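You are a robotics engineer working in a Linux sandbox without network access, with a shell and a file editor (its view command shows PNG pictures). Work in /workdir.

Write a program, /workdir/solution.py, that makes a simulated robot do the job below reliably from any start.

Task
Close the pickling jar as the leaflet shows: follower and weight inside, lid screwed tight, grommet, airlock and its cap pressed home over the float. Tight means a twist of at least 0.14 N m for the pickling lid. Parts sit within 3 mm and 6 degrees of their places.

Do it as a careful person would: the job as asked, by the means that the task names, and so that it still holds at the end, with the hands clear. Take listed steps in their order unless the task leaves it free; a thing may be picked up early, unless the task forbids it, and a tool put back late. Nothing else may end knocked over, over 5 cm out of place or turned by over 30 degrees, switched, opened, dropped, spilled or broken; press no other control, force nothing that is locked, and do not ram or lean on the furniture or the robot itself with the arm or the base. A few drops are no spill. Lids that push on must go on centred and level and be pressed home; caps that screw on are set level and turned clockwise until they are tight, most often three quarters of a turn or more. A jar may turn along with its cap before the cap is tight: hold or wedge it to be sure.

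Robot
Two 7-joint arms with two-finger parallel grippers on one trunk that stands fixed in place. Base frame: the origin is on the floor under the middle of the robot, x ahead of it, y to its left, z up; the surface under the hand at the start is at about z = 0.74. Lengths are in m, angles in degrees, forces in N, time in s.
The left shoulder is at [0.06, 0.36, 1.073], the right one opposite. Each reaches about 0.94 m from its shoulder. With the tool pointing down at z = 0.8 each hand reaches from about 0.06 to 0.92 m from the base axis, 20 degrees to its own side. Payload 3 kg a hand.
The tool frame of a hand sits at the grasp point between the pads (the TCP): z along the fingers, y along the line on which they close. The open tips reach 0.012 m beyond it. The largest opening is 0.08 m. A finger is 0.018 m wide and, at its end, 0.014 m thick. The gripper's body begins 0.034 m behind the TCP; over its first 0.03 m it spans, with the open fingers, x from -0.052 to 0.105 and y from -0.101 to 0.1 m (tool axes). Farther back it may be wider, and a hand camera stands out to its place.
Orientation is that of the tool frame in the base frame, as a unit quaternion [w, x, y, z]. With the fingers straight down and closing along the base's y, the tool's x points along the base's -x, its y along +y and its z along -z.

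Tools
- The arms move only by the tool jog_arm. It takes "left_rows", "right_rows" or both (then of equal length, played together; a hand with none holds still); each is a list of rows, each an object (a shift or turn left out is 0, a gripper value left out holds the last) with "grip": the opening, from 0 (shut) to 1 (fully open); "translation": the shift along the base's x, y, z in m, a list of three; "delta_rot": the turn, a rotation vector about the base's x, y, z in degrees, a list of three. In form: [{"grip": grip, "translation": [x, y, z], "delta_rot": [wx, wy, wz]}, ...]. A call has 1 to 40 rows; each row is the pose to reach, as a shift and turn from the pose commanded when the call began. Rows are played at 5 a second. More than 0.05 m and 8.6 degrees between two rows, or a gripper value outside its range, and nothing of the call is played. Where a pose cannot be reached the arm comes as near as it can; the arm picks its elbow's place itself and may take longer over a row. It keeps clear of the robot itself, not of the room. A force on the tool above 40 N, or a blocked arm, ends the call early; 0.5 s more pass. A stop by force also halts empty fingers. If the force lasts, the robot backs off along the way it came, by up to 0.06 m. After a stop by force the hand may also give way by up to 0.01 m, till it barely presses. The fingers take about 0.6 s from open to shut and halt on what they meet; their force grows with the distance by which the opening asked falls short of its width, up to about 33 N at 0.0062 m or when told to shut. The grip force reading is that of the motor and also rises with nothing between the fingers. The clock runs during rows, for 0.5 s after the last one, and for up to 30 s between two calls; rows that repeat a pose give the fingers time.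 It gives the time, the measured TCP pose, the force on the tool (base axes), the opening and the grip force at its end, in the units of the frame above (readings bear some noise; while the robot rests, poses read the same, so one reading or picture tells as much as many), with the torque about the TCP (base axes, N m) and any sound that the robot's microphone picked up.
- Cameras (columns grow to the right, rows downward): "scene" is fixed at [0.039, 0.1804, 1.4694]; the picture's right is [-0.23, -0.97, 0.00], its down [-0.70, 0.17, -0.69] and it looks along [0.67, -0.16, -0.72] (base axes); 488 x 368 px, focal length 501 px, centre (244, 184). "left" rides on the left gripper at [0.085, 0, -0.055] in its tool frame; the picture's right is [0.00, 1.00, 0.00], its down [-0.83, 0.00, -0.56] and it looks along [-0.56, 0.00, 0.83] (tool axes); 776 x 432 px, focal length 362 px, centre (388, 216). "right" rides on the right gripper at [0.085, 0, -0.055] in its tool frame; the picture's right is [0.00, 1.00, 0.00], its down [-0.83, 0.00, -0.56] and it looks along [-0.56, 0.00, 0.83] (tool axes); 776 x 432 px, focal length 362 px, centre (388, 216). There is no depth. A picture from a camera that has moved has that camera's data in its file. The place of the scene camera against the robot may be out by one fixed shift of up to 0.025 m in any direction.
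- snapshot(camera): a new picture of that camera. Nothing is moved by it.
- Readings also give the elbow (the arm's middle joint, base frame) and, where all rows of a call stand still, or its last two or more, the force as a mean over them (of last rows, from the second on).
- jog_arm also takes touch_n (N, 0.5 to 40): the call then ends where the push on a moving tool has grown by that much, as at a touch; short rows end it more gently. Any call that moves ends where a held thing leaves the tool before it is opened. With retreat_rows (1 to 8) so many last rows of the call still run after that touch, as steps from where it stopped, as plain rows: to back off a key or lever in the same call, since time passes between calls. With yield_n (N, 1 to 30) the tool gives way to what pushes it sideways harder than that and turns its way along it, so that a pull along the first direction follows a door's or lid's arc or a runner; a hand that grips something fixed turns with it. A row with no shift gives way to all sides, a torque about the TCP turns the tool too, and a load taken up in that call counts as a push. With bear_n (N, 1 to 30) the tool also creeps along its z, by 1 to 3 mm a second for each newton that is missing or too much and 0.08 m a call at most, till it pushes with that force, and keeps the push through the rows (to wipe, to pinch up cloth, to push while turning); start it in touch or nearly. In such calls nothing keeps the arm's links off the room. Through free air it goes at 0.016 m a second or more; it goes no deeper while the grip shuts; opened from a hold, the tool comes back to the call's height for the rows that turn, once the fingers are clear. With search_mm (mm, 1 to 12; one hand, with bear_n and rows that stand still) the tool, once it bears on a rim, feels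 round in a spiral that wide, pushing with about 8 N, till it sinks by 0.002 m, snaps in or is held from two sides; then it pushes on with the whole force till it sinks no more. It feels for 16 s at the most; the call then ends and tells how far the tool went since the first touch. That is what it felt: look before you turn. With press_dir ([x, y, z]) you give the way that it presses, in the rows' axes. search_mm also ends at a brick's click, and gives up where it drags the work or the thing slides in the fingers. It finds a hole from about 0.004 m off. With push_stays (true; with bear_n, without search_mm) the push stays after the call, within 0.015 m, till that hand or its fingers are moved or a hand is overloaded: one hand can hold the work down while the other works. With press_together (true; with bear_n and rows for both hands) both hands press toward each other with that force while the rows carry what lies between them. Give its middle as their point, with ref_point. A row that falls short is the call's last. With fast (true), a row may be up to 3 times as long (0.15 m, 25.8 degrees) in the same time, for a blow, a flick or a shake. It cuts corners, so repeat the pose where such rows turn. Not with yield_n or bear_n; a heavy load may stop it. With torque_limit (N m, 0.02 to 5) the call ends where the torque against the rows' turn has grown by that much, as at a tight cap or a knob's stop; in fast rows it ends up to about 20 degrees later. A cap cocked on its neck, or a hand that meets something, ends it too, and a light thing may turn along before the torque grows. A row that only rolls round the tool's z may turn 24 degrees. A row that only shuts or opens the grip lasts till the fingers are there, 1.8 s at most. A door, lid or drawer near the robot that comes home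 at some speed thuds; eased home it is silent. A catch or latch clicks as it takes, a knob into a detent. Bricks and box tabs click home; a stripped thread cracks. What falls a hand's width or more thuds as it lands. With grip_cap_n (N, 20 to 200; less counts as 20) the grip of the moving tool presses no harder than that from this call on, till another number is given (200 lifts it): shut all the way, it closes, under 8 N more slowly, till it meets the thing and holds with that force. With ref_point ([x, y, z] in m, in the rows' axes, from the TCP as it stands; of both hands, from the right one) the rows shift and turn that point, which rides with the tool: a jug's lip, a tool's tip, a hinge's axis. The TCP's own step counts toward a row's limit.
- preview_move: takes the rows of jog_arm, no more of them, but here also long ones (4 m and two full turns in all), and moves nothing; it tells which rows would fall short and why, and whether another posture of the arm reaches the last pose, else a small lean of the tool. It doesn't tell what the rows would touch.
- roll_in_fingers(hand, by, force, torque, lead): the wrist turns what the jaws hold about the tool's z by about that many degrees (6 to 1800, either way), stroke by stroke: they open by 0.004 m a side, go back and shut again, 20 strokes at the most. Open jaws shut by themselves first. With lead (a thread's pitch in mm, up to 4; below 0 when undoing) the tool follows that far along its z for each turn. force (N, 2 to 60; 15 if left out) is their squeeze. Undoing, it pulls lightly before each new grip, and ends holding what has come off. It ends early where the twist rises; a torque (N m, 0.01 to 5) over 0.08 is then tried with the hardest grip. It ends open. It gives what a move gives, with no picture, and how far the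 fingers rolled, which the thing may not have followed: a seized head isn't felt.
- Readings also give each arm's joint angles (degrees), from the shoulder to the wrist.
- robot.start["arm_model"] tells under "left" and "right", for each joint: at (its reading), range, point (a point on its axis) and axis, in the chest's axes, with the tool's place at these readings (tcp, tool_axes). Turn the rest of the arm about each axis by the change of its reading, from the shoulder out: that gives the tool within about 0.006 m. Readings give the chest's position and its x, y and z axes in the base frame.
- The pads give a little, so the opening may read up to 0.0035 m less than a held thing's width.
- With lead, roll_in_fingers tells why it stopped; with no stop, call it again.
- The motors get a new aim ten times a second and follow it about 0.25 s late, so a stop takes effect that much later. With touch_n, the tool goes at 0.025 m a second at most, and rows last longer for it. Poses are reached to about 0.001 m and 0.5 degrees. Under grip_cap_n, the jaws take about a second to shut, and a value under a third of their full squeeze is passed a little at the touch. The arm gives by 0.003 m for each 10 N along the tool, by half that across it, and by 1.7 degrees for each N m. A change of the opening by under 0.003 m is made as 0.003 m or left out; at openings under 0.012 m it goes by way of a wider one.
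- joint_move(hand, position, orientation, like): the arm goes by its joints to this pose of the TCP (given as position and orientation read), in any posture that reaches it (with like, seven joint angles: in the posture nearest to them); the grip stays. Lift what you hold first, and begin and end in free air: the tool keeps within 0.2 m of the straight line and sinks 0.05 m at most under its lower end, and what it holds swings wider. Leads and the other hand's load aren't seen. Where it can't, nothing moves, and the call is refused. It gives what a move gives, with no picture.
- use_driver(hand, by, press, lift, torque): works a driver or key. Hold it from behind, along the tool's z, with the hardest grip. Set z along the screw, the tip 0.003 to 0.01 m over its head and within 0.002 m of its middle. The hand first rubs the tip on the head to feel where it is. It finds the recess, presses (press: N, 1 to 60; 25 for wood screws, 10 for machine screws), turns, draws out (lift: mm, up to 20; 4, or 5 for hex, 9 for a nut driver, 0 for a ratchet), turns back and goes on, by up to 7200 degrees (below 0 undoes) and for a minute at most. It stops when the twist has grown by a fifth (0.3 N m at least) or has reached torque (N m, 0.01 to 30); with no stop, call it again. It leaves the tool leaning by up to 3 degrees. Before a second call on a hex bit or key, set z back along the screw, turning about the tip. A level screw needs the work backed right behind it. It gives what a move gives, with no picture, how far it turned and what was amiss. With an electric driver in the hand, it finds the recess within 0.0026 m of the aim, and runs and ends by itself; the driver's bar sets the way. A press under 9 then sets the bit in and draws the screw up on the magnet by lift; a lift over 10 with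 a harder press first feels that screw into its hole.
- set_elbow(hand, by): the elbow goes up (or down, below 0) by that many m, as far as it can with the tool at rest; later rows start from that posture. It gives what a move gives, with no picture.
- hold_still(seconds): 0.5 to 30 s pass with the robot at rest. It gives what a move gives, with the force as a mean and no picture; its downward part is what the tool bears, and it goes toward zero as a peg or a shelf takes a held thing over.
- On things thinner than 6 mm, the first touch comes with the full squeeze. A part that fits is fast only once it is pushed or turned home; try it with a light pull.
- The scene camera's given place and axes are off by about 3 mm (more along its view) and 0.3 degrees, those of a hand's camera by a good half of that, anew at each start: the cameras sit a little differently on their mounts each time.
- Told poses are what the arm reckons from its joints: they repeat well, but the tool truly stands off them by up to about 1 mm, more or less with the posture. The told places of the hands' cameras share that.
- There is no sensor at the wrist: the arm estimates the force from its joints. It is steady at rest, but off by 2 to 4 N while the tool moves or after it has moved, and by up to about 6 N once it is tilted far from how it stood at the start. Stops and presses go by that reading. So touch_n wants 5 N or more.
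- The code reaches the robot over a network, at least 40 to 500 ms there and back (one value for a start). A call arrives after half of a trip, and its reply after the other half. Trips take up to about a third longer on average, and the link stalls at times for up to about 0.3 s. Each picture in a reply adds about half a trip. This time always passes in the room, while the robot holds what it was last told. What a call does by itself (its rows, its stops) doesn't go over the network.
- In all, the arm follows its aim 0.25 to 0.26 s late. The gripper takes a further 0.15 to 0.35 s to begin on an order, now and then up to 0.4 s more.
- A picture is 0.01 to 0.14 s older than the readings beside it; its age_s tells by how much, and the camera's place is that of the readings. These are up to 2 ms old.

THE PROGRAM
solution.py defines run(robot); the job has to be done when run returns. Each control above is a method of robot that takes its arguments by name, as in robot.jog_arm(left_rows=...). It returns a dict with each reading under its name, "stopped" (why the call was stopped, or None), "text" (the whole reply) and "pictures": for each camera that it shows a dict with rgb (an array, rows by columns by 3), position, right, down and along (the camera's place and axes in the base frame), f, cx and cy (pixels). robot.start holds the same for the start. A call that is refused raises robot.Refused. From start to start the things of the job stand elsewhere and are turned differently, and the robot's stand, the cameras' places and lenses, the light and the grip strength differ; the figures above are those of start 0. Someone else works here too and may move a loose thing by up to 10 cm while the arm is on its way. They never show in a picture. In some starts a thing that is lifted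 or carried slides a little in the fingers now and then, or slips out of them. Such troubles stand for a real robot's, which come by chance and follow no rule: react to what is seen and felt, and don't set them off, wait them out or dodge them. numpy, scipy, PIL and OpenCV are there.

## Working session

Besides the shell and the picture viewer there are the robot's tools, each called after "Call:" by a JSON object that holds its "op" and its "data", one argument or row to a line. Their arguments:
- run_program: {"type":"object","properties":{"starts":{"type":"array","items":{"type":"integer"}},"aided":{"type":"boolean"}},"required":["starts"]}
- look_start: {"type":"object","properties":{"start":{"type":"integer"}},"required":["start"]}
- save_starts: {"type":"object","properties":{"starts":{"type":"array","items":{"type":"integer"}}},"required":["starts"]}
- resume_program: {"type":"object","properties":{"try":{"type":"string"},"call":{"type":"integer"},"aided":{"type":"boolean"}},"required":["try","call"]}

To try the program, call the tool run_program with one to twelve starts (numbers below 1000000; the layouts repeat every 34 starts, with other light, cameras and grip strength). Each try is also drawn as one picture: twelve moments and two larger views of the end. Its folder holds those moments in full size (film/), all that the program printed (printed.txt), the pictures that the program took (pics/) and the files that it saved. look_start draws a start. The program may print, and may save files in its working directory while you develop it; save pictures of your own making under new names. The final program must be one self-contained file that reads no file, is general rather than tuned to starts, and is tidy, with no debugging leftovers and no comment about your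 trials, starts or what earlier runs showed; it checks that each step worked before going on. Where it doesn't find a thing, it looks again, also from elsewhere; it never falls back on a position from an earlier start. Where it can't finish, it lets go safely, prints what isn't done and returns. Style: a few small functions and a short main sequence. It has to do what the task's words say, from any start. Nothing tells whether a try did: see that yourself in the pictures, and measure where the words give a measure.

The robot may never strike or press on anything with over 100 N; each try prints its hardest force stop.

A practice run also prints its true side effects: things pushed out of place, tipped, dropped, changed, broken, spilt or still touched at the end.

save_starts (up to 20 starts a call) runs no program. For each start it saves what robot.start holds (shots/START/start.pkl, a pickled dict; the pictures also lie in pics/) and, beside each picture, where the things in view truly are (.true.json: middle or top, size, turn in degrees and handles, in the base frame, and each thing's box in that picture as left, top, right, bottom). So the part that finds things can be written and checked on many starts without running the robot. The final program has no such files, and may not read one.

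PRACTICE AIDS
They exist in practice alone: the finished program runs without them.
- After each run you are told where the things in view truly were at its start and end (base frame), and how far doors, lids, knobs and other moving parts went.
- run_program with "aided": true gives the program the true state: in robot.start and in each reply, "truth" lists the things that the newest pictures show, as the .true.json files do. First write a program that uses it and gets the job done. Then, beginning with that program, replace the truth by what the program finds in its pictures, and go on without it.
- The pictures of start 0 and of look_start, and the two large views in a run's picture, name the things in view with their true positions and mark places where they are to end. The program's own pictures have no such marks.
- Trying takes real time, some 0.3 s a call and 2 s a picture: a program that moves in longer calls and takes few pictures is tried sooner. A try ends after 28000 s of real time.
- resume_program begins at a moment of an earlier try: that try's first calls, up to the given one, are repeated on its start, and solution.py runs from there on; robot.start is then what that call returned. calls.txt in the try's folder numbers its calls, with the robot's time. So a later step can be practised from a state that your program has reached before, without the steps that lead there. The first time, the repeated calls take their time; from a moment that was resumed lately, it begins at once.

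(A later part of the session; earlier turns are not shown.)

```bash
cd /workdir && cat src/3_*.py src/4_*.py
```

```text
# ---------------------------------------------------------------- moving

def attitude(yaw, tilt=0.0):
    """The tool pointing down, its camera looking along yaw; tilt raises the camera's side."""
    return Rot.from_euler('yz', [180 + tilt, yaw], degrees=True)


def box(x, y, z, step=0.012):
    sides = [np.linspace(low, high, int((high - low) / step) + 2) for low, high in (x, y, z)]
    return np.stack(np.meshgrid(*sides), -1).reshape(-1, 3)


@cache
def fingers(opening):
    """Points on the fingers in tool axes: tip and shank of each."""
    half = opening / 2
    tip = box((-0.01, 0.01), (half, half + 0.015), (-0.006, 0.013))
    shank = np.vstack([tip[tip[:, 2] < 0], box((-0.012, 0.012), (half + 0.005, half + 0.034), (-0.034, -0.028))])
    return [piece * [1, side, 1] for side in (1, -1) for piece in (tip, shank)]


PAD, TIP = 0.0035, 0.0125  # the pads' middle and the finger tips, beyond the TCP
HAND = np.vstack([box((-0.023, 0.023), (-0.104, 0.104), (-0.045, -0.034)),
                  box((-0.034, 0.034), (-0.104, 0.104), (-0.125, -0.07), 0.02),
                  box((-0.054, -0.03), (-0.015, 0.015), (-0.082, -0.044), 0.02),
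                  box((0.074, 0.112), (-0.015, 0.015), (-0.084, -0.047), 0.02)])
UPPER_ARM, FOREARM, STRETCH = 0.327, 0.393, 0.717
HUB = 0.207  # from the TCP back to the wrist's last joint

# A thing in the fingers: its foot in tool axes, the tool's tilt that sets it upright, and where it came from.
Hold = namedtuple('Hold', 'name offset tilt origin')


class Arm:
    """One arm: its readings, its moves and its camera."""

    def __init__(self, robot, side):
        start, model = robot.start, robot.start['arm_model'][side]
        self.robot, self.side = robot, side
        self.shoulder = np.array(start['chest position']) + np.array(model['point'][1]) @ start['chest axes']
        self.pan, self.sense = np.sign([model['axis'][joint][2] for joint in (0, 6)])
        self.rolls = np.sort(self.sense * np.array(model['range'][6])) + [20, -20]
        self.sideways = 90 * np.sign(self.rolls.sum())
        self.correction, self.calibrated, self.hold, self.snaps = np.zeros(3), False, None, 0
        self.read(start)

    def bearing(self, point):
        return np.degrees(np.arctan2(point[1] - self.shoulder[1], point[0] - self.shoulder[0]))

    def read(self, reply):
        self.pos, self.twist = np.array(reply[self.side + '_position']), reply[self.side + '_wrist_torque'][2]
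        self.width = reply[self.side + '_width']
        self.turn = Rot.from_quat(np.roll(reply[self.side + '_orientation'], -1))
        x, y, _ = self.turn.as_matrix().T
        wound = self.bearing(self.pos) + self.sense * reply[self.side + '_joint angles'][6]
        self.yaw = wound + (np.degrees(np.arctan2(-y[0], y[1])) - wound + 180) % 360 - 180
        self.tilt = np.degrees(np.arcsin(x[2]))

    def ask(self, control, **arguments):
        """Call the robot. Keeps count of the push fits that are heard to snap home or to pop apart."""
        try:
            reply = getattr(self.robot, control)(**arguments)
        except self.robot.Refused as refusal:
            raise Refusal(refusal) from refusal
        if control != 'snapshot':
            self.read(reply)
        heard = reply.get('heard') or ''
        self.snaps += heard.count('snap') - heard.count('pop')
        if self.hold and ('left the tool' in (reply.get('stopped') or '') or 'thud' in heard):
            name, self.hold = self.hold.name, None
            raise Trouble(f'the {name} slipped out of the fingers')
        return reply

    def jog(self, rows, **options):
        """Play rows. Returns why they were stopped, if they were."""
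        return self.ask('jog_arm', **{self.side + '_rows': rows}, **options)['stopped']

    def move(self, pos, yaw=None, tilt=None, opening=None, step=0.03, dwell=0, **options):
        """Go straight to a pose. Returns why the move was stopped, if it was."""
        begin = np.array([self.yaw, self.tilt])
        turn = np.array([0 if yaw is None else yaw - self.yaw, 0 if tilt is None else tilt - self.tilt])
        shift = np.array(pos) - self.pos
        count = int(max(np.linalg.norm(shift) / step, np.linalg.norm(turn) / 7.5)) + 1
        if count + dwell > 40:
            return (self.move(self.pos + shift / 2, *(begin + turn / 2), opening, step, **options)
                    or self.move(pos, *(begin + turn), opening, step, dwell, **options))
        grip = {} if opening is None else {'grip': min(opening / 0.08, 1.0)}
        rows = [{'translation': list(t * shift), **grip,
                 'delta_rot': list((attitude(*(begin + t * turn)) * self.turn.inv()).as_rotvec(degrees=True))}
                for t in np.arange(1, count + 1) / count]
        return self.jog(rows + rows[-1:] * dwell, **options)

    def go(self, pos, *turn, **options):
        """A move that has to arrive without meeting anything."""
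        if self.move(pos, *turn, **options) or np.linalg.norm(self.pos - pos) > 0.02:
            raise Trouble(f'the {self.side} hand did not get to its place')

    def rise(self, height, **options):
        if self.pos[2] < height - 0.005 and self.move([*self.pos[:2], height], **options):
            raise Trouble(f'the {self.side} hand cannot rise')

    def travel(self, pos, yaw, tilt=0.0, opening=None):
        """Go up, across and warily down to a pose. A short way above the jar's height needs no climb."""
        short = apart(pos, self.pos) < 0.06 and min(pos[2], self.pos[2]) > TABLE + size('jar')[1]
        height = max(pos[2], self.pos[2] if short else TRAVEL)
        self.rise(height)
        self.go([*pos[:2], height], yaw, tilt, opening)
        if pos[2] < height - 0.002:
            self.go(pos, yaw, tilt, step=0.02, touch_n=15)

    def lower(self, pos, yaw, tilt, approach=0.012):
        """Come down in shrinking steps, each of which takes out the error of the last. True if it got there."""
        for height in (approach, 0.5 * approach, 0.2 * approach, 0):
            if self.move(pos + UP * height, yaw, tilt, step=0.005, touch_n=7):
                return False
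        return np.linalg.norm(self.pos - pos) < 0.004

    def swing(self, pos, yaw, tilt=0.0):
        """Go high over the table by the joints, which also raises an elbow that has crept aside."""
        self.rise(TRAVEL)
        if self.pos[2] < TRAVEL + 0.04:
            self.go(self.pos + 0.06 * (UP + unit(self.shoulder - self.pos)))
        bearing, orientation = self.bearing(pos), np.roll(attitude(yaw, tilt).as_quat(), 1)
        try:
            stopped = self.ask('joint_move', hand=self.side, position=list(pos), orientation=list(orientation),
                               like=[self.pan * bearing, 0, 0, 110, 0, 70, self.sense * (yaw - bearing)])['stopped']
        except Refusal:
            stopped = self.move(pos, yaw, tilt)
        if stopped:
            raise Trouble(f'the {self.side} hand met something on its way')

    def face(self, point, yaw, tilt):
        """Swing toward a point, staying well within reach."""
        way = (point - self.shoulder) * [1, 1, 0]
        hub = self.shoulder + way * min(1, 0.55 / np.linalg.norm(way)) + (HUB + 0.02) * UP
        self.swing(hub + attitude(yaw, tilt).apply(HUB * UP), yaw, tilt)

    def park(self):
        home = self.shoulder + [0.19, 0.06 * np.sign(self.shoulder[1]), 0.23]
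        if np.linalg.norm(self.pos - home) > 0.02:
            self.swing(home, 0)

    def grip(self, opening, force=200):
        self.jog([{'grip': min(opening / 0.08, 1.0)}] * 2, grip_cap_n=force)

    def let_go(self):
        self.hold = None
        self.grip(self.width + 0.014)
        self.rise(self.pos[2] + 0.035, step=0.008)

    def placing(self, foot, yaw):
        """The pose in which the held thing is at this foot: as upright as the hand can tilt, or on edge if upturned."""
        name, offset, upright, _ = self.hold
        for tilt in np.linspace(upright - np.sign(upright) * (92 if abs(upright) > 140 else 0), 0, 100):
            pos = UP * underside(name, upright - tilt) - attitude(yaw, tilt).apply(offset)
            if pos[2] + attitude(yaw, tilt).apply(HAND)[:, 2].min() > 0.002:
                break
        return foot + pos, yaw, tilt

    def look(self):
        self.ask('hold_still', seconds=0.5)
        picture = self.ask('snapshot', camera=self.side)['pictures'][self.side]
        hidden = [self.pos + self.turn.apply(piece) for piece in fingers(self.width)]
        return View(picture, self.turn.apply(self.correction), hidden)

    def joints(self, pos, along):
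        """The wrist and the raised elbow for a tool that points along this way."""
        hub, elbow = pos - HUB * along, self.shoulder
        for _ in range(2):
            wrist = hub + 0.088 * unit(elbow - hub - along * ((elbow - hub) @ along))
            way, span = unit(self.shoulder - wrist), np.linalg.norm(self.shoulder - wrist)
            ahead = min((FOREARM ** 2 - UPPER_ARM ** 2 + span ** 2) / (2 * span), FOREARM)
            elbow = wrist + ahead * way + unit(UP - way * way[2]) * np.sqrt(FOREARM ** 2 - ahead ** 2)
        return wrist, elbow

    def slack(self, pos, along=-UP):
        """How much farther the arm could stretch and the wrist bend back, at this pose and on the way down to it."""
        wrists = [self.joints(np.array([*pos[:2], z]), along)[0] for z in (pos[2], TRAVEL)]
        bend = (pos - HUB * along - wrists[0]) @ unit((pos - self.shoulder) * [1, 1, 0]) + 0.03
        return min(STRETCH - np.linalg.norm(wrists - self.shoulder, axis=1).max(), bend)

    def balls(self, pos, along):
        """Middles and radii of balls that fill the wrist and the forearm, which bulge on the inner side."""
        wrist, elbow = self.joints(pos, along)
        back = unit(elbow - wrist)
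        inner = unit(np.cross(back, along)) * np.sign(self.shoulder[1])
        middles = [pos - 0.15 * along, pos - HUB * along, wrist + 0.04 * inner, wrist + 0.08 * inner,
                   wrist + 0.06 * back + 0.085 * inner, wrist + 0.12 * back + 0.085 * inner]
        radii = np.r_[0.05, 0.05, 0.06, 0.06, 0.045, 0.045, [0.065] * 9]
        return np.vstack([middles, np.linspace(wrist, elbow, 9)]), radii


# ---------------------------------------------------------------- knowing where things are, and planning

ROOM = 0.005  # the room that a hand should have on all sides
TILTS = (0, 12, 20, 25, 30, 38, -12, -20)
STATIONS = ([((0.40, 0.02, 1.2), -15, 10), ((0.42, 0.04, 1.2), -90, 22), ((0.64, 0.02, 1.17), -90, 22),
             ((0.62, 0.15, 1.17), -140, 15)],
            [((0.45, -0.1, 1.15), -110, 30), ((0.7, 0.15, 1.12), -60, 15), ((0.45, 0.2, 1.15), -30, 20)])
VIVID_FIRST = ('float', 'cap', 'grommet', 'lid', 'weight', 'jar', 'airlock', 'follower')

Grasp = namedtuple('Grasp', 'gap arm yaw tilt')


def opening_for(name):
    return PARTS[name].grip[0] / 1000 + 0.016


def skew(yaw, axis):
    """How far the line on which the fingers close is from square to this axis."""
    return abs(attitude(yaw).apply([0, 1, 0]) @ axis)


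def grasp_point(name, foot, yaw, tilt):
    """The TCP for holding an upright thing; a tilted pad is raised by what its corner dips."""
    dip = 0.009 * (np.cos(np.radians(tilt)) + abs(np.sin(np.radians(tilt))) - 1)
    return foot + UP * (PARTS[name].grip[1] / 1000 + dip) - attitude(yaw, tilt).apply(UP * PAD)


class Bench:
    """The table as last seen: the feet of the jar and of the loose parts, the leaflet, and what is on the jar."""

    def __init__(self, robot):
        self.arms = [Arm(robot, 'left'), Arm(robot, 'right')]
        self.arm, self.stack, self.feet, self.fallen = self.arms[0], ['jar'], {}, {}
        self.leaflet = self.block = self.inland = self.handled = None

    def use(self, arm):
        """Give the table to this arm."""
        for other in self.arms:
            if other is not arm:
                other.park()
        self.arm = arm
        return arm

    def seat(self, name):
        return self.feet['jar'] + UP * PARTS[name].seat / 1000

    def snaps(self):
        return sum(arm.snaps for arm in self.arms)

    def survey(self):
        """Look over the whole table, from more places if something is missing. Returns the views."""
        held = {arm.hold.name: arm.hold.origin for arm in self.arms if arm.hold}
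        wanted = [name for name in VIVID_FIRST if name not in self.stack[1:] and name not in held]
        arm, views, before = self.use(self.arms[0]), [], self.feet
        arm.rise(TRAVEL)
        if not arm.hold:
            arm.grip(0.08)
        for stations in STATIONS:
            for station in stations:
                arm.swing(*station)
                views.append(arm.look())
            self.inland, self.leaflet, self.feet = find_table(views), find_leaflet(views) or self.leaflet, dict(held)
            if all([self.locate(name, views) for name in wanted]) and self.leaflet:
                break
        if 'airlock' in self.feet and 'airlock' not in held:
            self.block = resting('block', self.feet['airlock'])
        if 'jar' not in self.feet:
            self.feet = before
            raise Trouble('the jar is not to be seen')
        return views

    def locate(self, name, views, near=None):
        """Find a thing anywhere, or close to a foot, and note its place."""
        height = TABLE + size(name)[1] * dict(follower=0.1, jar=0.5).get(name, 0.75)
        foot = resting(name, spot(name, views, height, self.vacant())[0]) if near is None else near
        search = 35 if near is None and name == 'jar' else 12
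        loads = self.loads() if name == 'jar' else [()]
        seen = clearest(match(name, views, foot, (search, search, 0, 0), load=load) for load in loads)
        found = seen.clarity > (0.25 if search > 12 else 0.36) and (name == 'jar' or seen.colour > 0.2)
        if found:
            self.feet[name] = seen.foot
        return found

    def seek(self, name, views):
        """The middle of a part that may lie anywhere, also on top of other things."""
        middle, best = None, 0.1
        propped = np.any([apart(GRID, base) < radius for base, radius, _ in self.columns(name)], 0)
        for height in TABLE + np.arange(0.005, 0.22, 0.005):
            in_sight = sum(view.plan(view.open, height) for view in views) > min(len(views) - 0.5, 2.5)
            no_picture = self.leaflet_gap(level(height)) > min(0.7 * (height - TABLE), 0.04)
            xy, score = spot(name, views, height, in_sight & no_picture & (propped | (height < TABLE + 0.042)))
            if score > best:
                middle, best = np.r_[xy, height], score
        if middle is None:
            raise Trouble(f'the {name} is not to be found')
        return middle

    def loads(self):
        """What the jar may bear: the parts in place, without or with the next one, which may stand proud."""
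        fixed = [(name, PARTS[name].seat) for name in self.stack[1:]]
        return [fixed] + [[*fixed, (name, PARTS[name].seat + proud)]
                          for name in ORDER[len(self.stack):][:1] for proud in (0, 3, 6)]

    def vacant(self):
        """The grid cells on which nothing is known to stand."""
        taken = [apart(GRID, foot) < size(name)[0] + 0.005 for name, foot in self.feet.items()]
        return ~np.any([*taken, self.leaflet_gap(level(TABLE)) < 0.005], 0)

    def leaflet_gap(self, points):
        if not self.leaflet:
            return np.ones(points.shape[:-1])
        edge, facing = self.leaflet
        offset, height, lean = points[..., :2] - edge, points[..., 2] - TABLE, np.radians(LEAFLET_LEAN)
        return np.max([offset @ facing * np.cos(lean) + height * np.sin(lean), height - LEAFLET_HEIGHT,
                       abs(offset @ [-facing[1], facing[0]]) - LEAFLET_WIDTH / 2], 0)

    def columns(self, name):
        """All but the named thing as upright cylinders: foot, radius, height."""
        feet = {other: foot for other, foot in self.feet.items() if other not in (name, *self.stack)}
        feet.update({other: self.seat(other) for other in self.stack if name != 'jar'})
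        things = [(foot, *column) for other, foot in feet.items() for column in bulk(other)]
        return things + ([] if self.block is None else [(self.block, BLOCK_RADIUS, BLOCK_HEIGHT)])

    def floor(self, name, point):
        """The height of what lies under a point of the named thing."""
        tops = [base[2] + height for base, radius, height in self.columns(name) if apart(base, point) < radius]
        return max([TABLE] + [top for top in tops if top < point[2]])

    def room(self, name, foot):
        """The room round a thing's own body at this foot."""
        gaps = [apart(foot, base) - radius for base, radius, _ in self.columns(name)]
        return min(self.leaflet_gap(foot), *gaps) - size(name)[0]

    def gap(self, name, foot, arm, yaw, tilt):
        """The least room round the hand and arm as they hold the thing there; below 0 if that can't be."""
        pos, turn = grasp_point(name, foot, yaw, tilt), attitude(yaw, tilt)
        slack = arm.slack(pos, turn.apply(UP))
        if slack < 0:
            return slack
        hand = pos + turn.apply(np.vstack([HAND, *fingers(opening_for(name))]))
        balls, radii = arm.balls(pos, turn.apply(UP))
        points, gaps = np.vstack([hand, balls]), []
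        for base, radius, height in self.columns(name):
            out, over = apart(points, base) - radius, points[:, 2] - base[2] - height
            gaps.append(np.where((out > 0) & (over > 0), np.hypot(out, over), np.maximum(out, over)))
        gaps = np.min([*gaps, self.leaflet_gap(points)], 0) - np.r_[np.zeros(len(hand)), radii]
        return min(slack, gaps.min(), hand[:len(HAND), 2].min() - TABLE, (balls[:, 2] - radii).min() - TABLE)

    def grasps(self, name, foot, arms, tilts=(0,)):
        """All ways to grip a thing across its axis."""
        for tilt, arm in product(tilts, arms):
            rolls = arm.rolls if abs(tilt) < 45 else arm.sideways + np.array([-36, 37])  # the wrist's limits
            for yaw in arm.bearing(foot) + np.arange(*rolls, 9):
                if name not in self.fallen or skew(yaw, self.fallen[name]) < 0.4:
                    yield Grasp(self.gap(name, foot, arm, yaw, tilt), arm, yaw, tilt)

    def best_grasp(self, name, arms, tilts=(0,)):
        """The roomiest grasp; of like ones that with the arm in use, and with the least roll and tilt."""
        def merit(grasp):
            roll = grasp.yaw - grasp.arm.bearing(self.feet[name])
            return (min(grasp.gap, 0.015) + 0.02 * min(grasp.gap, 0.04) + 0.003 * (grasp.arm is self.arm)
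                    - 1e-5 * abs(roll) - 1e-4 * abs(grasp.tilt))
        return max(self.grasps(name, self.feet[name], arms, tilts), key=merit)

    def reaching(self, room):
        """The arms that can work over the jar with the tool upright and with this much reach to spare."""
        return [arm for arm in self.arms if arm.slack(self.seat('lid')) > room]

    def builders(self):
        """The arms to work over the jar with, that in use first."""
        arms = self.reaching(ROOM) or self.reaching(0)
        if not arms:
            raise Trouble('the jar is out of reach')
        return sorted(arms, key=lambda arm: arm is not self.arm)

    def imagine(self, **changes):
        other = copy.copy(self)
        vars(other).update(changes)
        return other

    def hindrance(self, name, room=ROOM):
        """At a thing's turn: 0 if it can be used where it stands, 1 if it has to be moved first, else 2."""
        then = self.imagine(stack=ORDER[:max(ORDER.index(name), 1)])

        def fits(arms, tilts):
            return any(grasp.gap > room for grasp in then.grasps(name, self.feet[name], arms, tilts))

        if name in self.fallen:
            return 0 if fits(self.arms, TILTS) else 2
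        if self.reaching(room) if name == 'jar' else fits(self.reaching(ROOM), (0,)):
            return 0
        return 1 if name != 'airlock' and fits(self.arms, TILTS) else 2

    def places(self, name, origin):
        """The free places for a thing, from its origin outward."""
        if name == 'airlock':
            return [resting(name, self.block)]
        cells = np.vstack([origin[:2], GRID[::5, ::5][self.inland[::5, ::5] > size(name)[0] + 0.03]])
        cells = cells[np.argsort(apart(cells, origin))][:150 if name == 'jar' else None]
        return (resting(name, xy) for xy in cells if self.room(name, resting(name, xy)) > 2 * ROOM)

    def clearing(self, name, arm):
        """The place ahead of the arm that lies farthest from all things and from the table's edge."""
        cells, inland = level(TABLE)[::5, ::5].reshape(-1, 3), self.inland[::5, ::5].ravel()
        rooms = [min(self.room(name, foot), 2 * arm.slack(foot)) if inside and abs(arm.bearing(foot)) < 45 else -1
                 for foot, inside in zip(cells, inland)]
        return cells[np.argmax(np.minimum(rooms, inland - size(name)[0]))]

    def landing(self, name, foot, arm, yaw, tilt):
        """A roomy yaw, near this one if can be, at which the arm can leave the thing at this foot, or None."""
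        gaps = {grasp.yaw: grasp.gap for grasp in self.grasps(name, foot, [arm], [tilt])}
        end = max(gaps, key=lambda option: min(gaps[option], 4 * ROOM) - 1e-5 * abs(option - yaw))
        if name == 'jar':  # it is carried just over the table
            path = zip(np.linspace(self.feet[name], foot, 8)[1:], np.linspace(yaw, end, 8)[1:])
            if any(min(self.room(name, at), self.gap(name, at, arm, turn, tilt)) < ROOM for at, turn in path):
                return None
        return end if gaps[end] > ROOM else None

    def plan_shift(self, target, room):
        """A move that eases the target and hinders nothing else: the thing, its grasp, its new foot and yaw."""
        level = self.hindrance(target)
        if not level:
            return None
        levels = {name: self.hindrance(name) for name in self.feet}
        for name in sorted(self.feet, key=lambda name: apart(self.feet[name], self.feet[target]) + (name == 'jar')):
            if not self.worth_moving(name, target, level, room):
                continue
            grasp = self.best_grasp(name, self.arms, TILTS)
            for foot in self.places(name, self.feet[name]) if grasp.gap > ROOM else ():
                moved = self.imagine(feet={**self.feet, name: foot})
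                if moved.hindrance(target, room) < level:
                    yaw = self.landing(name, foot, *grasp[1:])
                    if yaw is not None and all(moved.hindrance(other) <= levels[other] for other in levels):
                        return name, grasp, foot, yaw
        return None

    def worth_moving(self, name, target, level, room):
        if name == 'jar':
            return ('grommet' not in self.stack or 'airlock' in self.feet) and (target == 'jar' or level == 2)
        without = self.imagine(feet={other: foot for other, foot in self.feet.items() if other != name})
        return name != 'airlock' and (name == target or without.hindrance(target, room) < level)
```

```bash
cd /workdir && cat src/5_*.py; cat mk.sh; cat dev/dbg.py
```

```text
# ---------------------------------------------------------------- taking and leaving

def hover(bench, name, foot, grasp):
    """Bring the open hand over a thing."""
    gap, arm, yaw, tilt = grasp
    if gap < 0:
        raise Trouble(f'no hand can get at the {name}')
    bench.use(arm).face(foot, yaw, tilt)
    arm.travel(grasp_point(name, foot, yaw, tilt) + 0.05 * UP, yaw, tilt, opening_for(name))


def seize(name, foot, grasp):
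    """Come down on a thing and grip it."""
    _, arm, yaw, tilt = grasp
    width = PARTS[name].grip[0] / 1000
    if not arm.lower(grasp_point(name, foot, yaw, tilt), yaw, tilt):
        raise Trouble(f'the fingers did not get down to the {name}')
    arm.grip(width - 0.003 if name == 'grommet' else 0, 200 if name in ('jar', 'lid') else 20)
    if abs(arm.width - width) > 0.006:
        raise Trouble(f'the fingers missed the {name}')


def take(bench, name, grasp):
    """Look at the thing from close by, grip it and lift it a little."""
    arm, bench.handled = grasp.arm, name
    hover(bench, name, bench.feet[name], grasp)
    if not bench.locate(name, [arm.look()], bench.feet[name]):
        raise Trouble(f'the {name} is not where it was')
    foot = bench.feet[name]
    seize(name, foot, grasp)
    arm.hold = Hold(name, arm.turn.inv().apply(foot - arm.pos), grasp.tilt, foot)
    arm.rise(arm.pos[2] + 0.015, step=0.008)


def check_hold(arm, view):
    """Measure how the part sits in the fingers now. False if it can't be made out."""
    name, offset, tilt, _ = arm.hold
    upright = arm.turn * attitude(0, tilt).inv()
    soft = name == 'grommet'
    squeeze = min((1000 * arm.width + 0.8) / PARTS[name].grip[0], 1) if soft else 1
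    seen = clearest((match(name, [view], arm.pos + arm.turn.apply(offset), (play, 1.5, 8, 9), upright, squeeze)
                     for play in ((0, 6) if soft else (6,))), margin=0.25)
    if seen.clarity < 0.4 and seen.colour < 0.05:
        arm.hold = None
        raise Trouble(f'the {name} is no longer in the fingers')
    if seen.clarity > 0.5:
        lean = (upright.inv() * seen.turn).as_rotvec(degrees=True)[1]
        arm.hold = arm.hold._replace(offset=arm.turn.inv().apply(seen.foot - arm.pos), tilt=tilt - lean)
    return seen.clarity > 0.5


def feel_in(arm, place, yaw, depth):
    """Lower the held thing till it touches; if that is on the rim of its hole, feel round. True if it went in."""
    def on_rim():
        return arm.pos[2] - arm.placing(place, yaw)[0][2] > (RIM * depth or 0.01)

    if arm.lower(*arm.placing(place + (depth + 0.003) * UP, yaw)):
        arm.move(*arm.placing(place - 0.002 * UP, yaw), step=0.002, touch_n=6)
    if on_rim():
        arm.jog([{}] * 3, bear_n=8, search_mm=3, press_dir=list(-UP))
    return not on_rim()


def set_down(bench, arm, foot, yaw):
    name = arm.hold.name
    if name == 'jar':
        arm.move(*arm.placing(foot + 0.015 * UP, yaw), step=0.008, touch_n=15)
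    else:
        arm.face(foot, *arm.placing(foot, yaw)[1:])
        arm.travel(*arm.placing(foot + 0.04 * UP, yaw))
        check_hold(arm, arm.look())
    if not feel_in(arm, foot, yaw, BLOCK_HEIGHT - BLOCK_FLOOR if name == 'airlock' else 0):
        raise Trouble(f'the {name} does not come down to rest')
    arm.let_go()
    bench.feet[name] = foot


def put_back(bench, arm):
    """Leave the held thing where it came from, or as near to there as can be."""
    name, _, _, origin = arm.hold
    pos, _, tilt = arm.placing(0 * UP, 0)
    lift = UP * (pos[2] - grasp_point(name, 0 * UP, 0, tilt)[2] + ROOM)
    for foot in bench.places(name, origin):
        yaw = bench.landing(name, foot + lift, arm, arm.bearing(foot) + arm.sideways, tilt)
        if yaw is not None:
            return set_down(bench, bench.use(arm), foot, yaw)
    raise Trouble(f'there is no free place for the {name}')


def shift(bench, name, grasp, foot, yaw):
    take(bench, name, grasp)
    set_down(bench, grasp.arm, foot, yaw)


def clear_way(bench):
    """Move things till an upright hand can use each of them when its turn comes."""
    for _ in range(8):
        plans = (bench.plan_shift(name, room) for name in ORDER if name in bench.feet for room in (0.014, 0.008))
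        plan = next(filter(None, plans), None)
        if not plan:
            break
        shift(bench, *plan)


# ---------------------------------------------------------------- setting things right

def look_round(bench, name, middle):
    """Pictures of a part from up to four sides, each from as low as there is room."""
    arm, views = max(bench.arms, key=lambda arm: arm.slack(middle) + 0.03 * arm.calibrated), []
    for yaw in arm.bearing(middle) + np.linspace(*arm.rolls, 4):
        for tilt, height in product(TILTS, np.arange(0, 0.2, 0.02)):
            if bench.gap(name, middle + UP * (height + 0.04), arm, yaw, tilt) > 2 * ROOM:
                hover(bench, name, middle + UP * height, Grasp(0, arm, yaw, tilt))
                views.append(arm.look())
                break
    return views


def inspect(bench, name, overview, last_axis):
    """Look closely at a part. Returns how it lies, unless it stands on the table or over its seat."""
    views = look_round(bench, name, bench.seek(name, overview))
    views += overview if len(views) < 2 else []
    seen = match_fallen(name, views, bench.seek(name, views), last_axis)
    if seen.clarity < 0.25 or seen.colour < 0.2:
        raise Trouble(f'the {name} is not to be found')
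    bench.feet.pop(name, None)
    lean = np.degrees(np.arccos(np.clip(seen.turn.apply(UP)[2], -1, 1)))
    height = seen.foot[2] - underside(name, lean) - TABLE
    if lean < 1 and height < 0.009:
        bench.feet[name] = resting(name, seen.foot)
    elif lean > 1 or name != ORDER[len(bench.stack)] or apart(seen.foot, bench.feet['jar']) > 0.007:
        return seen._replace(foot=seen.foot - UP * height * (height < 0.006))
    return None


def stand_up(bench, name, seen):
    """Grip a fallen part and tip it toward upright; if it is hemmed in, make room instead. Returns its new axis."""
    def upright(grasp):
        x, _, z = attitude(grasp.yaw, grasp.tilt).inv().apply(axis)
        return np.degrees(np.arctan2(x, -z))

    def merit(grasp):
        left = max(upright(grasp) - 55, -25 - upright(grasp), 0) + 0.05 * abs(grasp.tilt)
        return min(grasp.gap, ROOM), 200 * min(grasp.gap, 0.03) - left - 200 * skew(grasp.yaw, axis) ** 2

    axis = seen.turn.apply(UP)
    pad = seen.foot + 0.7 * size(name)[1] * axis
    floor = bench.floor(name, pad)
    foot = np.array([*pad[:2], max(pad[2], floor + 0.011) - PARTS[name].grip[1] / 1000])
    scene = bench.imagine(feet={**bench.feet, name: foot}, fallen={name: axis})
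    if floor == TABLE and (plan := scene.plan_shift(name, 0.014) or scene.plan_shift(name, 0.008)):
        shift(bench, *plan)
        return UP
    grasp = max(scene.grasps(name, foot, bench.arms, (*TILTS, -25)), key=merit)
    if axis[2] < -0.9:  # held toward the side that will rise, it can be tipped farther
        foot += attitude(grasp.yaw).apply([np.clip(grasp.gap, 0, 0.006), 0, 0])
    arm, bench.handled = grasp.arm, name
    hover(bench, name, foot, grasp)
    seize(name, foot, grasp)
    offset = arm.turn.inv().apply(seen.foot - arm.pos) * [1, 0, 1]
    arm.hold = Hold(name, offset, upright(grasp), bench.clearing(name, arm))
    put_back(bench, arm)
    return (arm.turn * attitude(0, upright(grasp)).inv()).apply(UP)


def recover(bench):
    """Get the hands free, look at everything anew, and stand up the part last handled if it has fallen."""
    name, axis = bench.handled, UP
    if not bench.arm.hold:
        bench.arm.let_go()
    for _ in range(8):
        views = bench.survey()
        holder = next((arm for arm in bench.arms if arm.hold), None)
        if holder:
            put_back(bench, holder)
        elif name not in (None, *bench.stack) and (seen := inspect(bench, name, views, axis)):
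            axis = stand_up(bench, name, seen)
        else:
            return
    raise Trouble(f'the {name} does not stay upright')


# ---------------------------------------------------------------- working over the jar

def view_jar(bench, arm, name, roll):
    """A picture of the jar from a little to its side, high enough for this part to pass under the hand."""
    jar = bench.feet['jar']
    yaw, above = arm.bearing(jar) + roll, bench.seat(name) + UP * (entry(name) + size(name)[1] + 0.035)
    aside = above - attitude(yaw).apply([0.025, 0, 0])
    if apart(bench.use(arm).pos, jar) > 0.1 and not arm.hold:
        arm.face(jar, yaw, 0)
    arm.travel(aside if arm.slack(aside) > 0 else above, yaw, opening=None if arm.hold else 0.08)
    view = arm.look()
    if not bench.locate('jar', [view], jar):
        raise Trouble('the jar is not where it was')
    return view


def calibrate(bench, arm, name):
    """Find out once how the camera sits on its hand, by looking at the jar from four sides."""
    if arm.calibrated:
        return
    rows, values = [], []
    for roll in np.linspace(*arm.rolls, 4):
        view = view_jar(bench, arm, name, roll)
        rows.extend(np.c_[-arm.turn.as_matrix(), np.eye(3)[:, :2]])
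        values.extend(match('jar', [view], bench.feet['jar'], (4, 4, 3, 0), load=bench.loads()[0]).foot - UP * TABLE)
    solution = np.linalg.lstsq(rows, values, rcond=None)[0]
    if abs(rows @ solution - values).max() > 0.003:
        raise Trouble('the views of the jar disagree')
    arm.correction, arm.calibrated = solution[:3], True
    bench.feet['jar'] = resting('jar', solution[3:])


def line_up(bench, arm, name):
    """Measure the held part and its place in one picture. Returns the place."""
    view, base = view_jar(bench, arm, name, arm.sideways), PARTS[name].base
    if not check_hold(arm, view):
        raise Trouble(f'the {name} has shifted in the fingers')
    seen = match(base, [view], bench.seat(base), (4, 4, 0, 0))
    if seen.clarity < 0.5:
        raise Trouble(f'the {base} is not to be seen')
    return seen.foot + bench.seat(name) - bench.seat(base)


def drop_in(arm, place, yaw, depth):
    """Lower the held part till the finger tips are just over the rim round it. True if nothing was in its way."""
    pos, yaw, tilt = arm.placing(place, yaw)
    return arm.lower(np.array([*pos[:2], place[2] + depth + TIP + 0.002]), yaw, tilt, approach=0.024)


def put_on(bench, name):
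    """Fetch a part, bring it into its place as far as the fingers can follow, and let it go."""
    grasp = bench.best_grasp(name, bench.builders())
    arm = grasp.arm
    take(bench, name, grasp)
    for _ in range(3):
        place = line_up(bench, arm, name)
        if (feel_in if name in FASTENING else drop_in)(arm, place, arm.yaw, entry(name)):
            del bench.feet[name]
            return arm.let_go()
        arm.rise(arm.pos[2] + 0.03, step=0.008)
    raise Trouble(f'the {name} does not go in')


def find_on_jar(bench, arm, name):
    """The foot of a part that was left on the jar, from two sides."""
    views = [view_jar(bench, arm, name, roll) for roll in (0, arm.sideways)]
    seen = match(name, views, bench.seat(name) + entry(name) / 2 * UP, (7, 7, 500 * entry(name) + 3, 0))
    if seen.clarity < 0.5 or seen.colour < 0.3:
        raise Trouble(f'the {name} is not to be seen')
    return seen.foot


def felt_twist(arm):
    """The twist that the fingers hold: what the wrist's reading loses when they open."""
    held = arm.twist
    arm.grip(0.08)
    return held - arm.twist


def screw(bench, arm, name, foot):
    """One clockwise stroke, bearing down to hold the jar. True once the lid takes a firm twist step after step."""
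    first, *yaws = arm.bearing(foot) + np.arange(arm.rolls[1], arm.rolls[0], -15)
    pos, loose = grasp_point(name, foot, first, 0), 360 * (foot[2] - bench.seat(name)[2] - 0.0007) / PITCH
    twists = []
    arm.travel(pos + 0.03 * UP, first, opening=0.08)
    if not arm.lower(pos, first, 0):
        raise Trouble('the fingers did not get down to the lid')
    for yaw in yaws:
        if arm.width > 0.07:
            arm.grip(0)
        arm.go(arm.pos, yaw, 0, dwell=3, bear_n=25)
        if first - yaw > loose:
            twists.append(felt_twist(arm))
        if sum(twists[-3:]) > 0.6:
            break
    arm.let_go()
    return sum(twists[-3:]) > 0.6


def press(bench, arm, name, foot):
    """Push on the part with the finger tips, a little harder each time. True once it has snapped home."""
    top, yaw, snaps = foot + UP * (size(name)[1] + TIP), arm.yaw, PUSH_FITS.index(name) + 1
    arm.travel(top + 0.025 * UP, yaw, opening=0.02 if name == 'airlock' else 0)
    if arm.lower(top + 0.004 * UP, yaw, 0):
        arm.move(top - 0.012 * UP, yaw, 0, step=0.002, touch_n=6)
    way = 0.12 * unit((arm.shoulder - top) * [1, 1, 0]) - UP  # a loaded hand gives outward
    for depth in np.arange(0.005, 0.024, 0.002):
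        if bench.snaps() >= snaps or arm.jog([{'translation': list(t * depth * way)} for t in (0.5, 1, 1, 0.5, 0)]):
            break
    arm.rise(arm.pos[2] + 0.035, step=0.008)
    return bench.snaps() >= snaps


FASTENING = dict(lid=screw, grommet=press, airlock=press, cap=press)


def secure(bench, name):
    """Look at a part on the jar and work on it till it is down in its seat and fast."""
    fast, bench.handled = name not in FASTENING, name
    for _ in range(7):
        arm = bench.builders()[0]
        foot = find_on_jar(bench, arm, name)
        proud = foot[2] - bench.seat(name)[2]
        if fast and proud < 0.003:
            return
        if name in FASTENING and proud < RIM * entry(name):
            fast = FASTENING[name](bench, arm, name, foot)
        else:
            bench.feet[name] = foot
            put_on(bench, name)
    raise Trouble(f'the {name} does not go home')


# ---------------------------------------------------------------- the job

def install(bench, name):
    """Get one part into its place, starting afresh after any trouble. True if it is there."""
    for attempt in range(6):
        try:
            if attempt or not bench.feet:
                recover(bench)
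            for arm in bench.reaching(ROOM):
                calibrate(bench, arm, name)
            clear_way(bench)
            for arm in reversed(bench.builders()):
                calibrate(bench, arm, name)
            if name in bench.feet:
                put_on(bench, name)
            secure(bench, name)
            bench.stack.append(name)
            return True
        except Trouble as trouble:
            print(f'Trouble with the {name}: {trouble}')
    return False


def lay_down(bench, arm):
    """Leave the held thing on a free stretch of table, however it sits in the fingers."""
    foot = bench.clearing(arm.hold.name, arm)
    yaw = arm.bearing(foot)
    bench.use(arm).face(foot, yaw, 0)
    arm.travel(foot + UP * (size(arm.hold.name).sum() + TIP), yaw)
    arm.move(foot + UP * TIP, step=0.005, touch_n=6)
    arm.let_go()


def withdraw(bench):
    """Put down what is held and take the hands away."""
    for arm in bench.arms:
        try:
            if arm.hold:
                lay_down(bench, arm)
            elif arm is bench.arm:
                arm.let_go()
            arm.park()
        except Trouble as trouble:
            print(f'The {arm.side} hand is not clear: {trouble}')


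def run(robot):
    bench = Bench(robot)
    done = all(install(bench, name) for name in ORDER[1:])
    withdraw(bench)
    print('The jar is closed.' if done else 'Not done: ' + ', '.join(ORDER[len(bench.stack):]))
#!/bin/bash
cd /workdir; cat src/[0-9]_*.py > solution.py; [ "$1" = final ] || cat dev/dbg.py >> solution.py; python3 -m py_compile solution.py


# ======== development wrapper ========
import pickle as _pickle, time as _time, traceback as _tb
_LOG = open('log.txt', 'w'); _T = {}; _N = [0]; _PIC = []
_NAMES = dict(jar='pickling jar', follower='pickle follower', weight='pickling weight', lid='pickling lid', grommet='rubber grommet', airlock='airlock', float='airlock float', cap='airlock cap', block='drying block')
def _p(*a): print(*a, file=_LOG, flush=True)
def _upd(o):
    for t in o.get('truth', []):
        for k, n in _NAMES.items():
            if t['name'] == n: _T[k] = t
class _Robot:
    def __init__(s, r): s._r, s.start, s.Refused = r, r.start, r.Refused; _upd(r.start)
    def __getattr__(s, f):
        def call(**k):
            o = getattr(s._r, f)(**k); _N[0] += 1; _upd(o)
            extra = [l for l in o['text'].split('\n') if not l.startswith(('clock', 'left_', 'right_', 'chest', 'stops so far')) and 'joints allow' not in l]
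            if f == 'snapshot': _p(f'#{_N[0]} snap', o.get('heard') or ''); return o
            if f == 'hold_still' and not extra: return o
            side = 'right' if 'right_rows' in k or k.get('hand') == 'right' else 'left'
            g = lambda key: o[f'{side}_{key}']
            m = Rot.from_quat(np.roll(g('orientation'), -1)).as_matrix()
            opts = {a: b for a, b in k.items() if 'rows' not in a} if f != 'joint_move' else 'SWING'
            _p(f'#{_N[0]} {o["clock"]:.1f} {side[0]} {g("position")} yaw {np.degrees(np.arctan2(-m[0,1], m[1,1])):.1f} tilt {np.degrees(np.arcsin(m[2,0])):.1f},{np.degrees(np.arcsin(m[2,1])):.1f} F {g("force")} Tz {g("wrist_torque")[2]} w {g("width")} g {g("grasp_force")} E {np.round(g("elbow"), 2).tolist()} J {np.round(g("joint angles")).astype(int).tolist()}', opts or '', *[e[:260] for e in extra])
            return o
        return call
def _wrap(name, show=None):
    f = globals().get(name)
    if f is None: return
    def g(*a, **k):
        if not show: _p('>>', name, *[x for x in a if isinstance(x, str)], *[f'gap {x.gap*1000:.0f} {x.arm.side} yaw {x.yaw:.0f} tilt {x.tilt}' for x in a if isinstance(x, Grasp)])
        try: r = f(*a, **k)
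        except Trouble as t:
            if not getattr(t, 'seen', 0): _p('!! TROUBLE', name, t); t.seen = 1
            raise
        if show: show(r, *a, **k)
        return r
    globals()[name] = g
    for k, v in FASTENING.items():
        if v is f: FASTENING[k] = g
def _match(r, name, views, foot, spread, turn=Rot.identity(), squeeze=1, load=()):
    if _QUIET[0]: return
    t = _T.get(name); tr = ''
    if t: tr = f" | truth err {np.round((r.foot + r.turn.apply(UP * size(name)[1] / 2) - t['centre']) * 1000, 1)} tilt {t['tilt']}"
    _p(f'     match {name}{"+%s@%s" % load[-1] if load else ""} x{len(views)} s{spread[0]} {np.round(r.foot, 4)} d {np.round(turn.inv().apply(r.foot - foot) * 1000, 1)} lean {(turn.inv() * r.turn).as_rotvec(degrees=True)[1]:.1f} clar {r.clarity:.2f} col {r.colour:.2f}{tr}')
_wrap('match', _match)
_seek = Bench.seek
def _seek2(b, name, views):
    r = _seek(b, name, views); _p(f'     seek {name} x{len(views)} {np.round(r, 3)} truth', _T.get(name)); return r
Bench.seek = _seek2
_QUIET = [0]
_mf = match_fallen
def match_fallen(name, views, middle, last):
    _QUIET[0] = 1; r = _mf(name, views, middle, last); _QUIET[0] = 0
    _p('     fallen', np.round(r.turn.as_euler('YZY', degrees=True) if 0 else r.turn.apply(UP), 2)); _match(r, name, views, middle, (0,), r.turn); return r
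_wrap('find_leaflet', lambda r, *a: _p('     leaflet', r))
for _f in 'install calibrate take set_down put_back line_up drop_in feel_in put_on find_on_jar screw press recover withdraw look_round stand_up inspect shift hand_over lay_down'.split(): _wrap(_f)
_wrap('felt_twist', lambda r, arm: _p(f'     twist {r:.2f} jar', _T.get('jar', {}).get('yaw'), 'lid', _T.get('lid', {}).get('yaw')))
_wrap('calibrate', lambda r, b, arm, name: _p('     correction', np.round(arm.correction * 1000, 2)))
_print = print
def print(*a, **k):
    if 'file' in k or not str(a[0]).startswith('Trouble'): _print(*a, **k)
    if 'file' not in k: _p('PRINT', *a)
_run = run
def run(robot):
    try: _run(_Robot(robot))
    except Exception as e: _p(_tb.format_exc()); _print('CRASH', repr(e)); raise SystemExit(1) from None
    _p('END', {k: (t['centre'], t['tilt']) for k, t in _T.items()})
```

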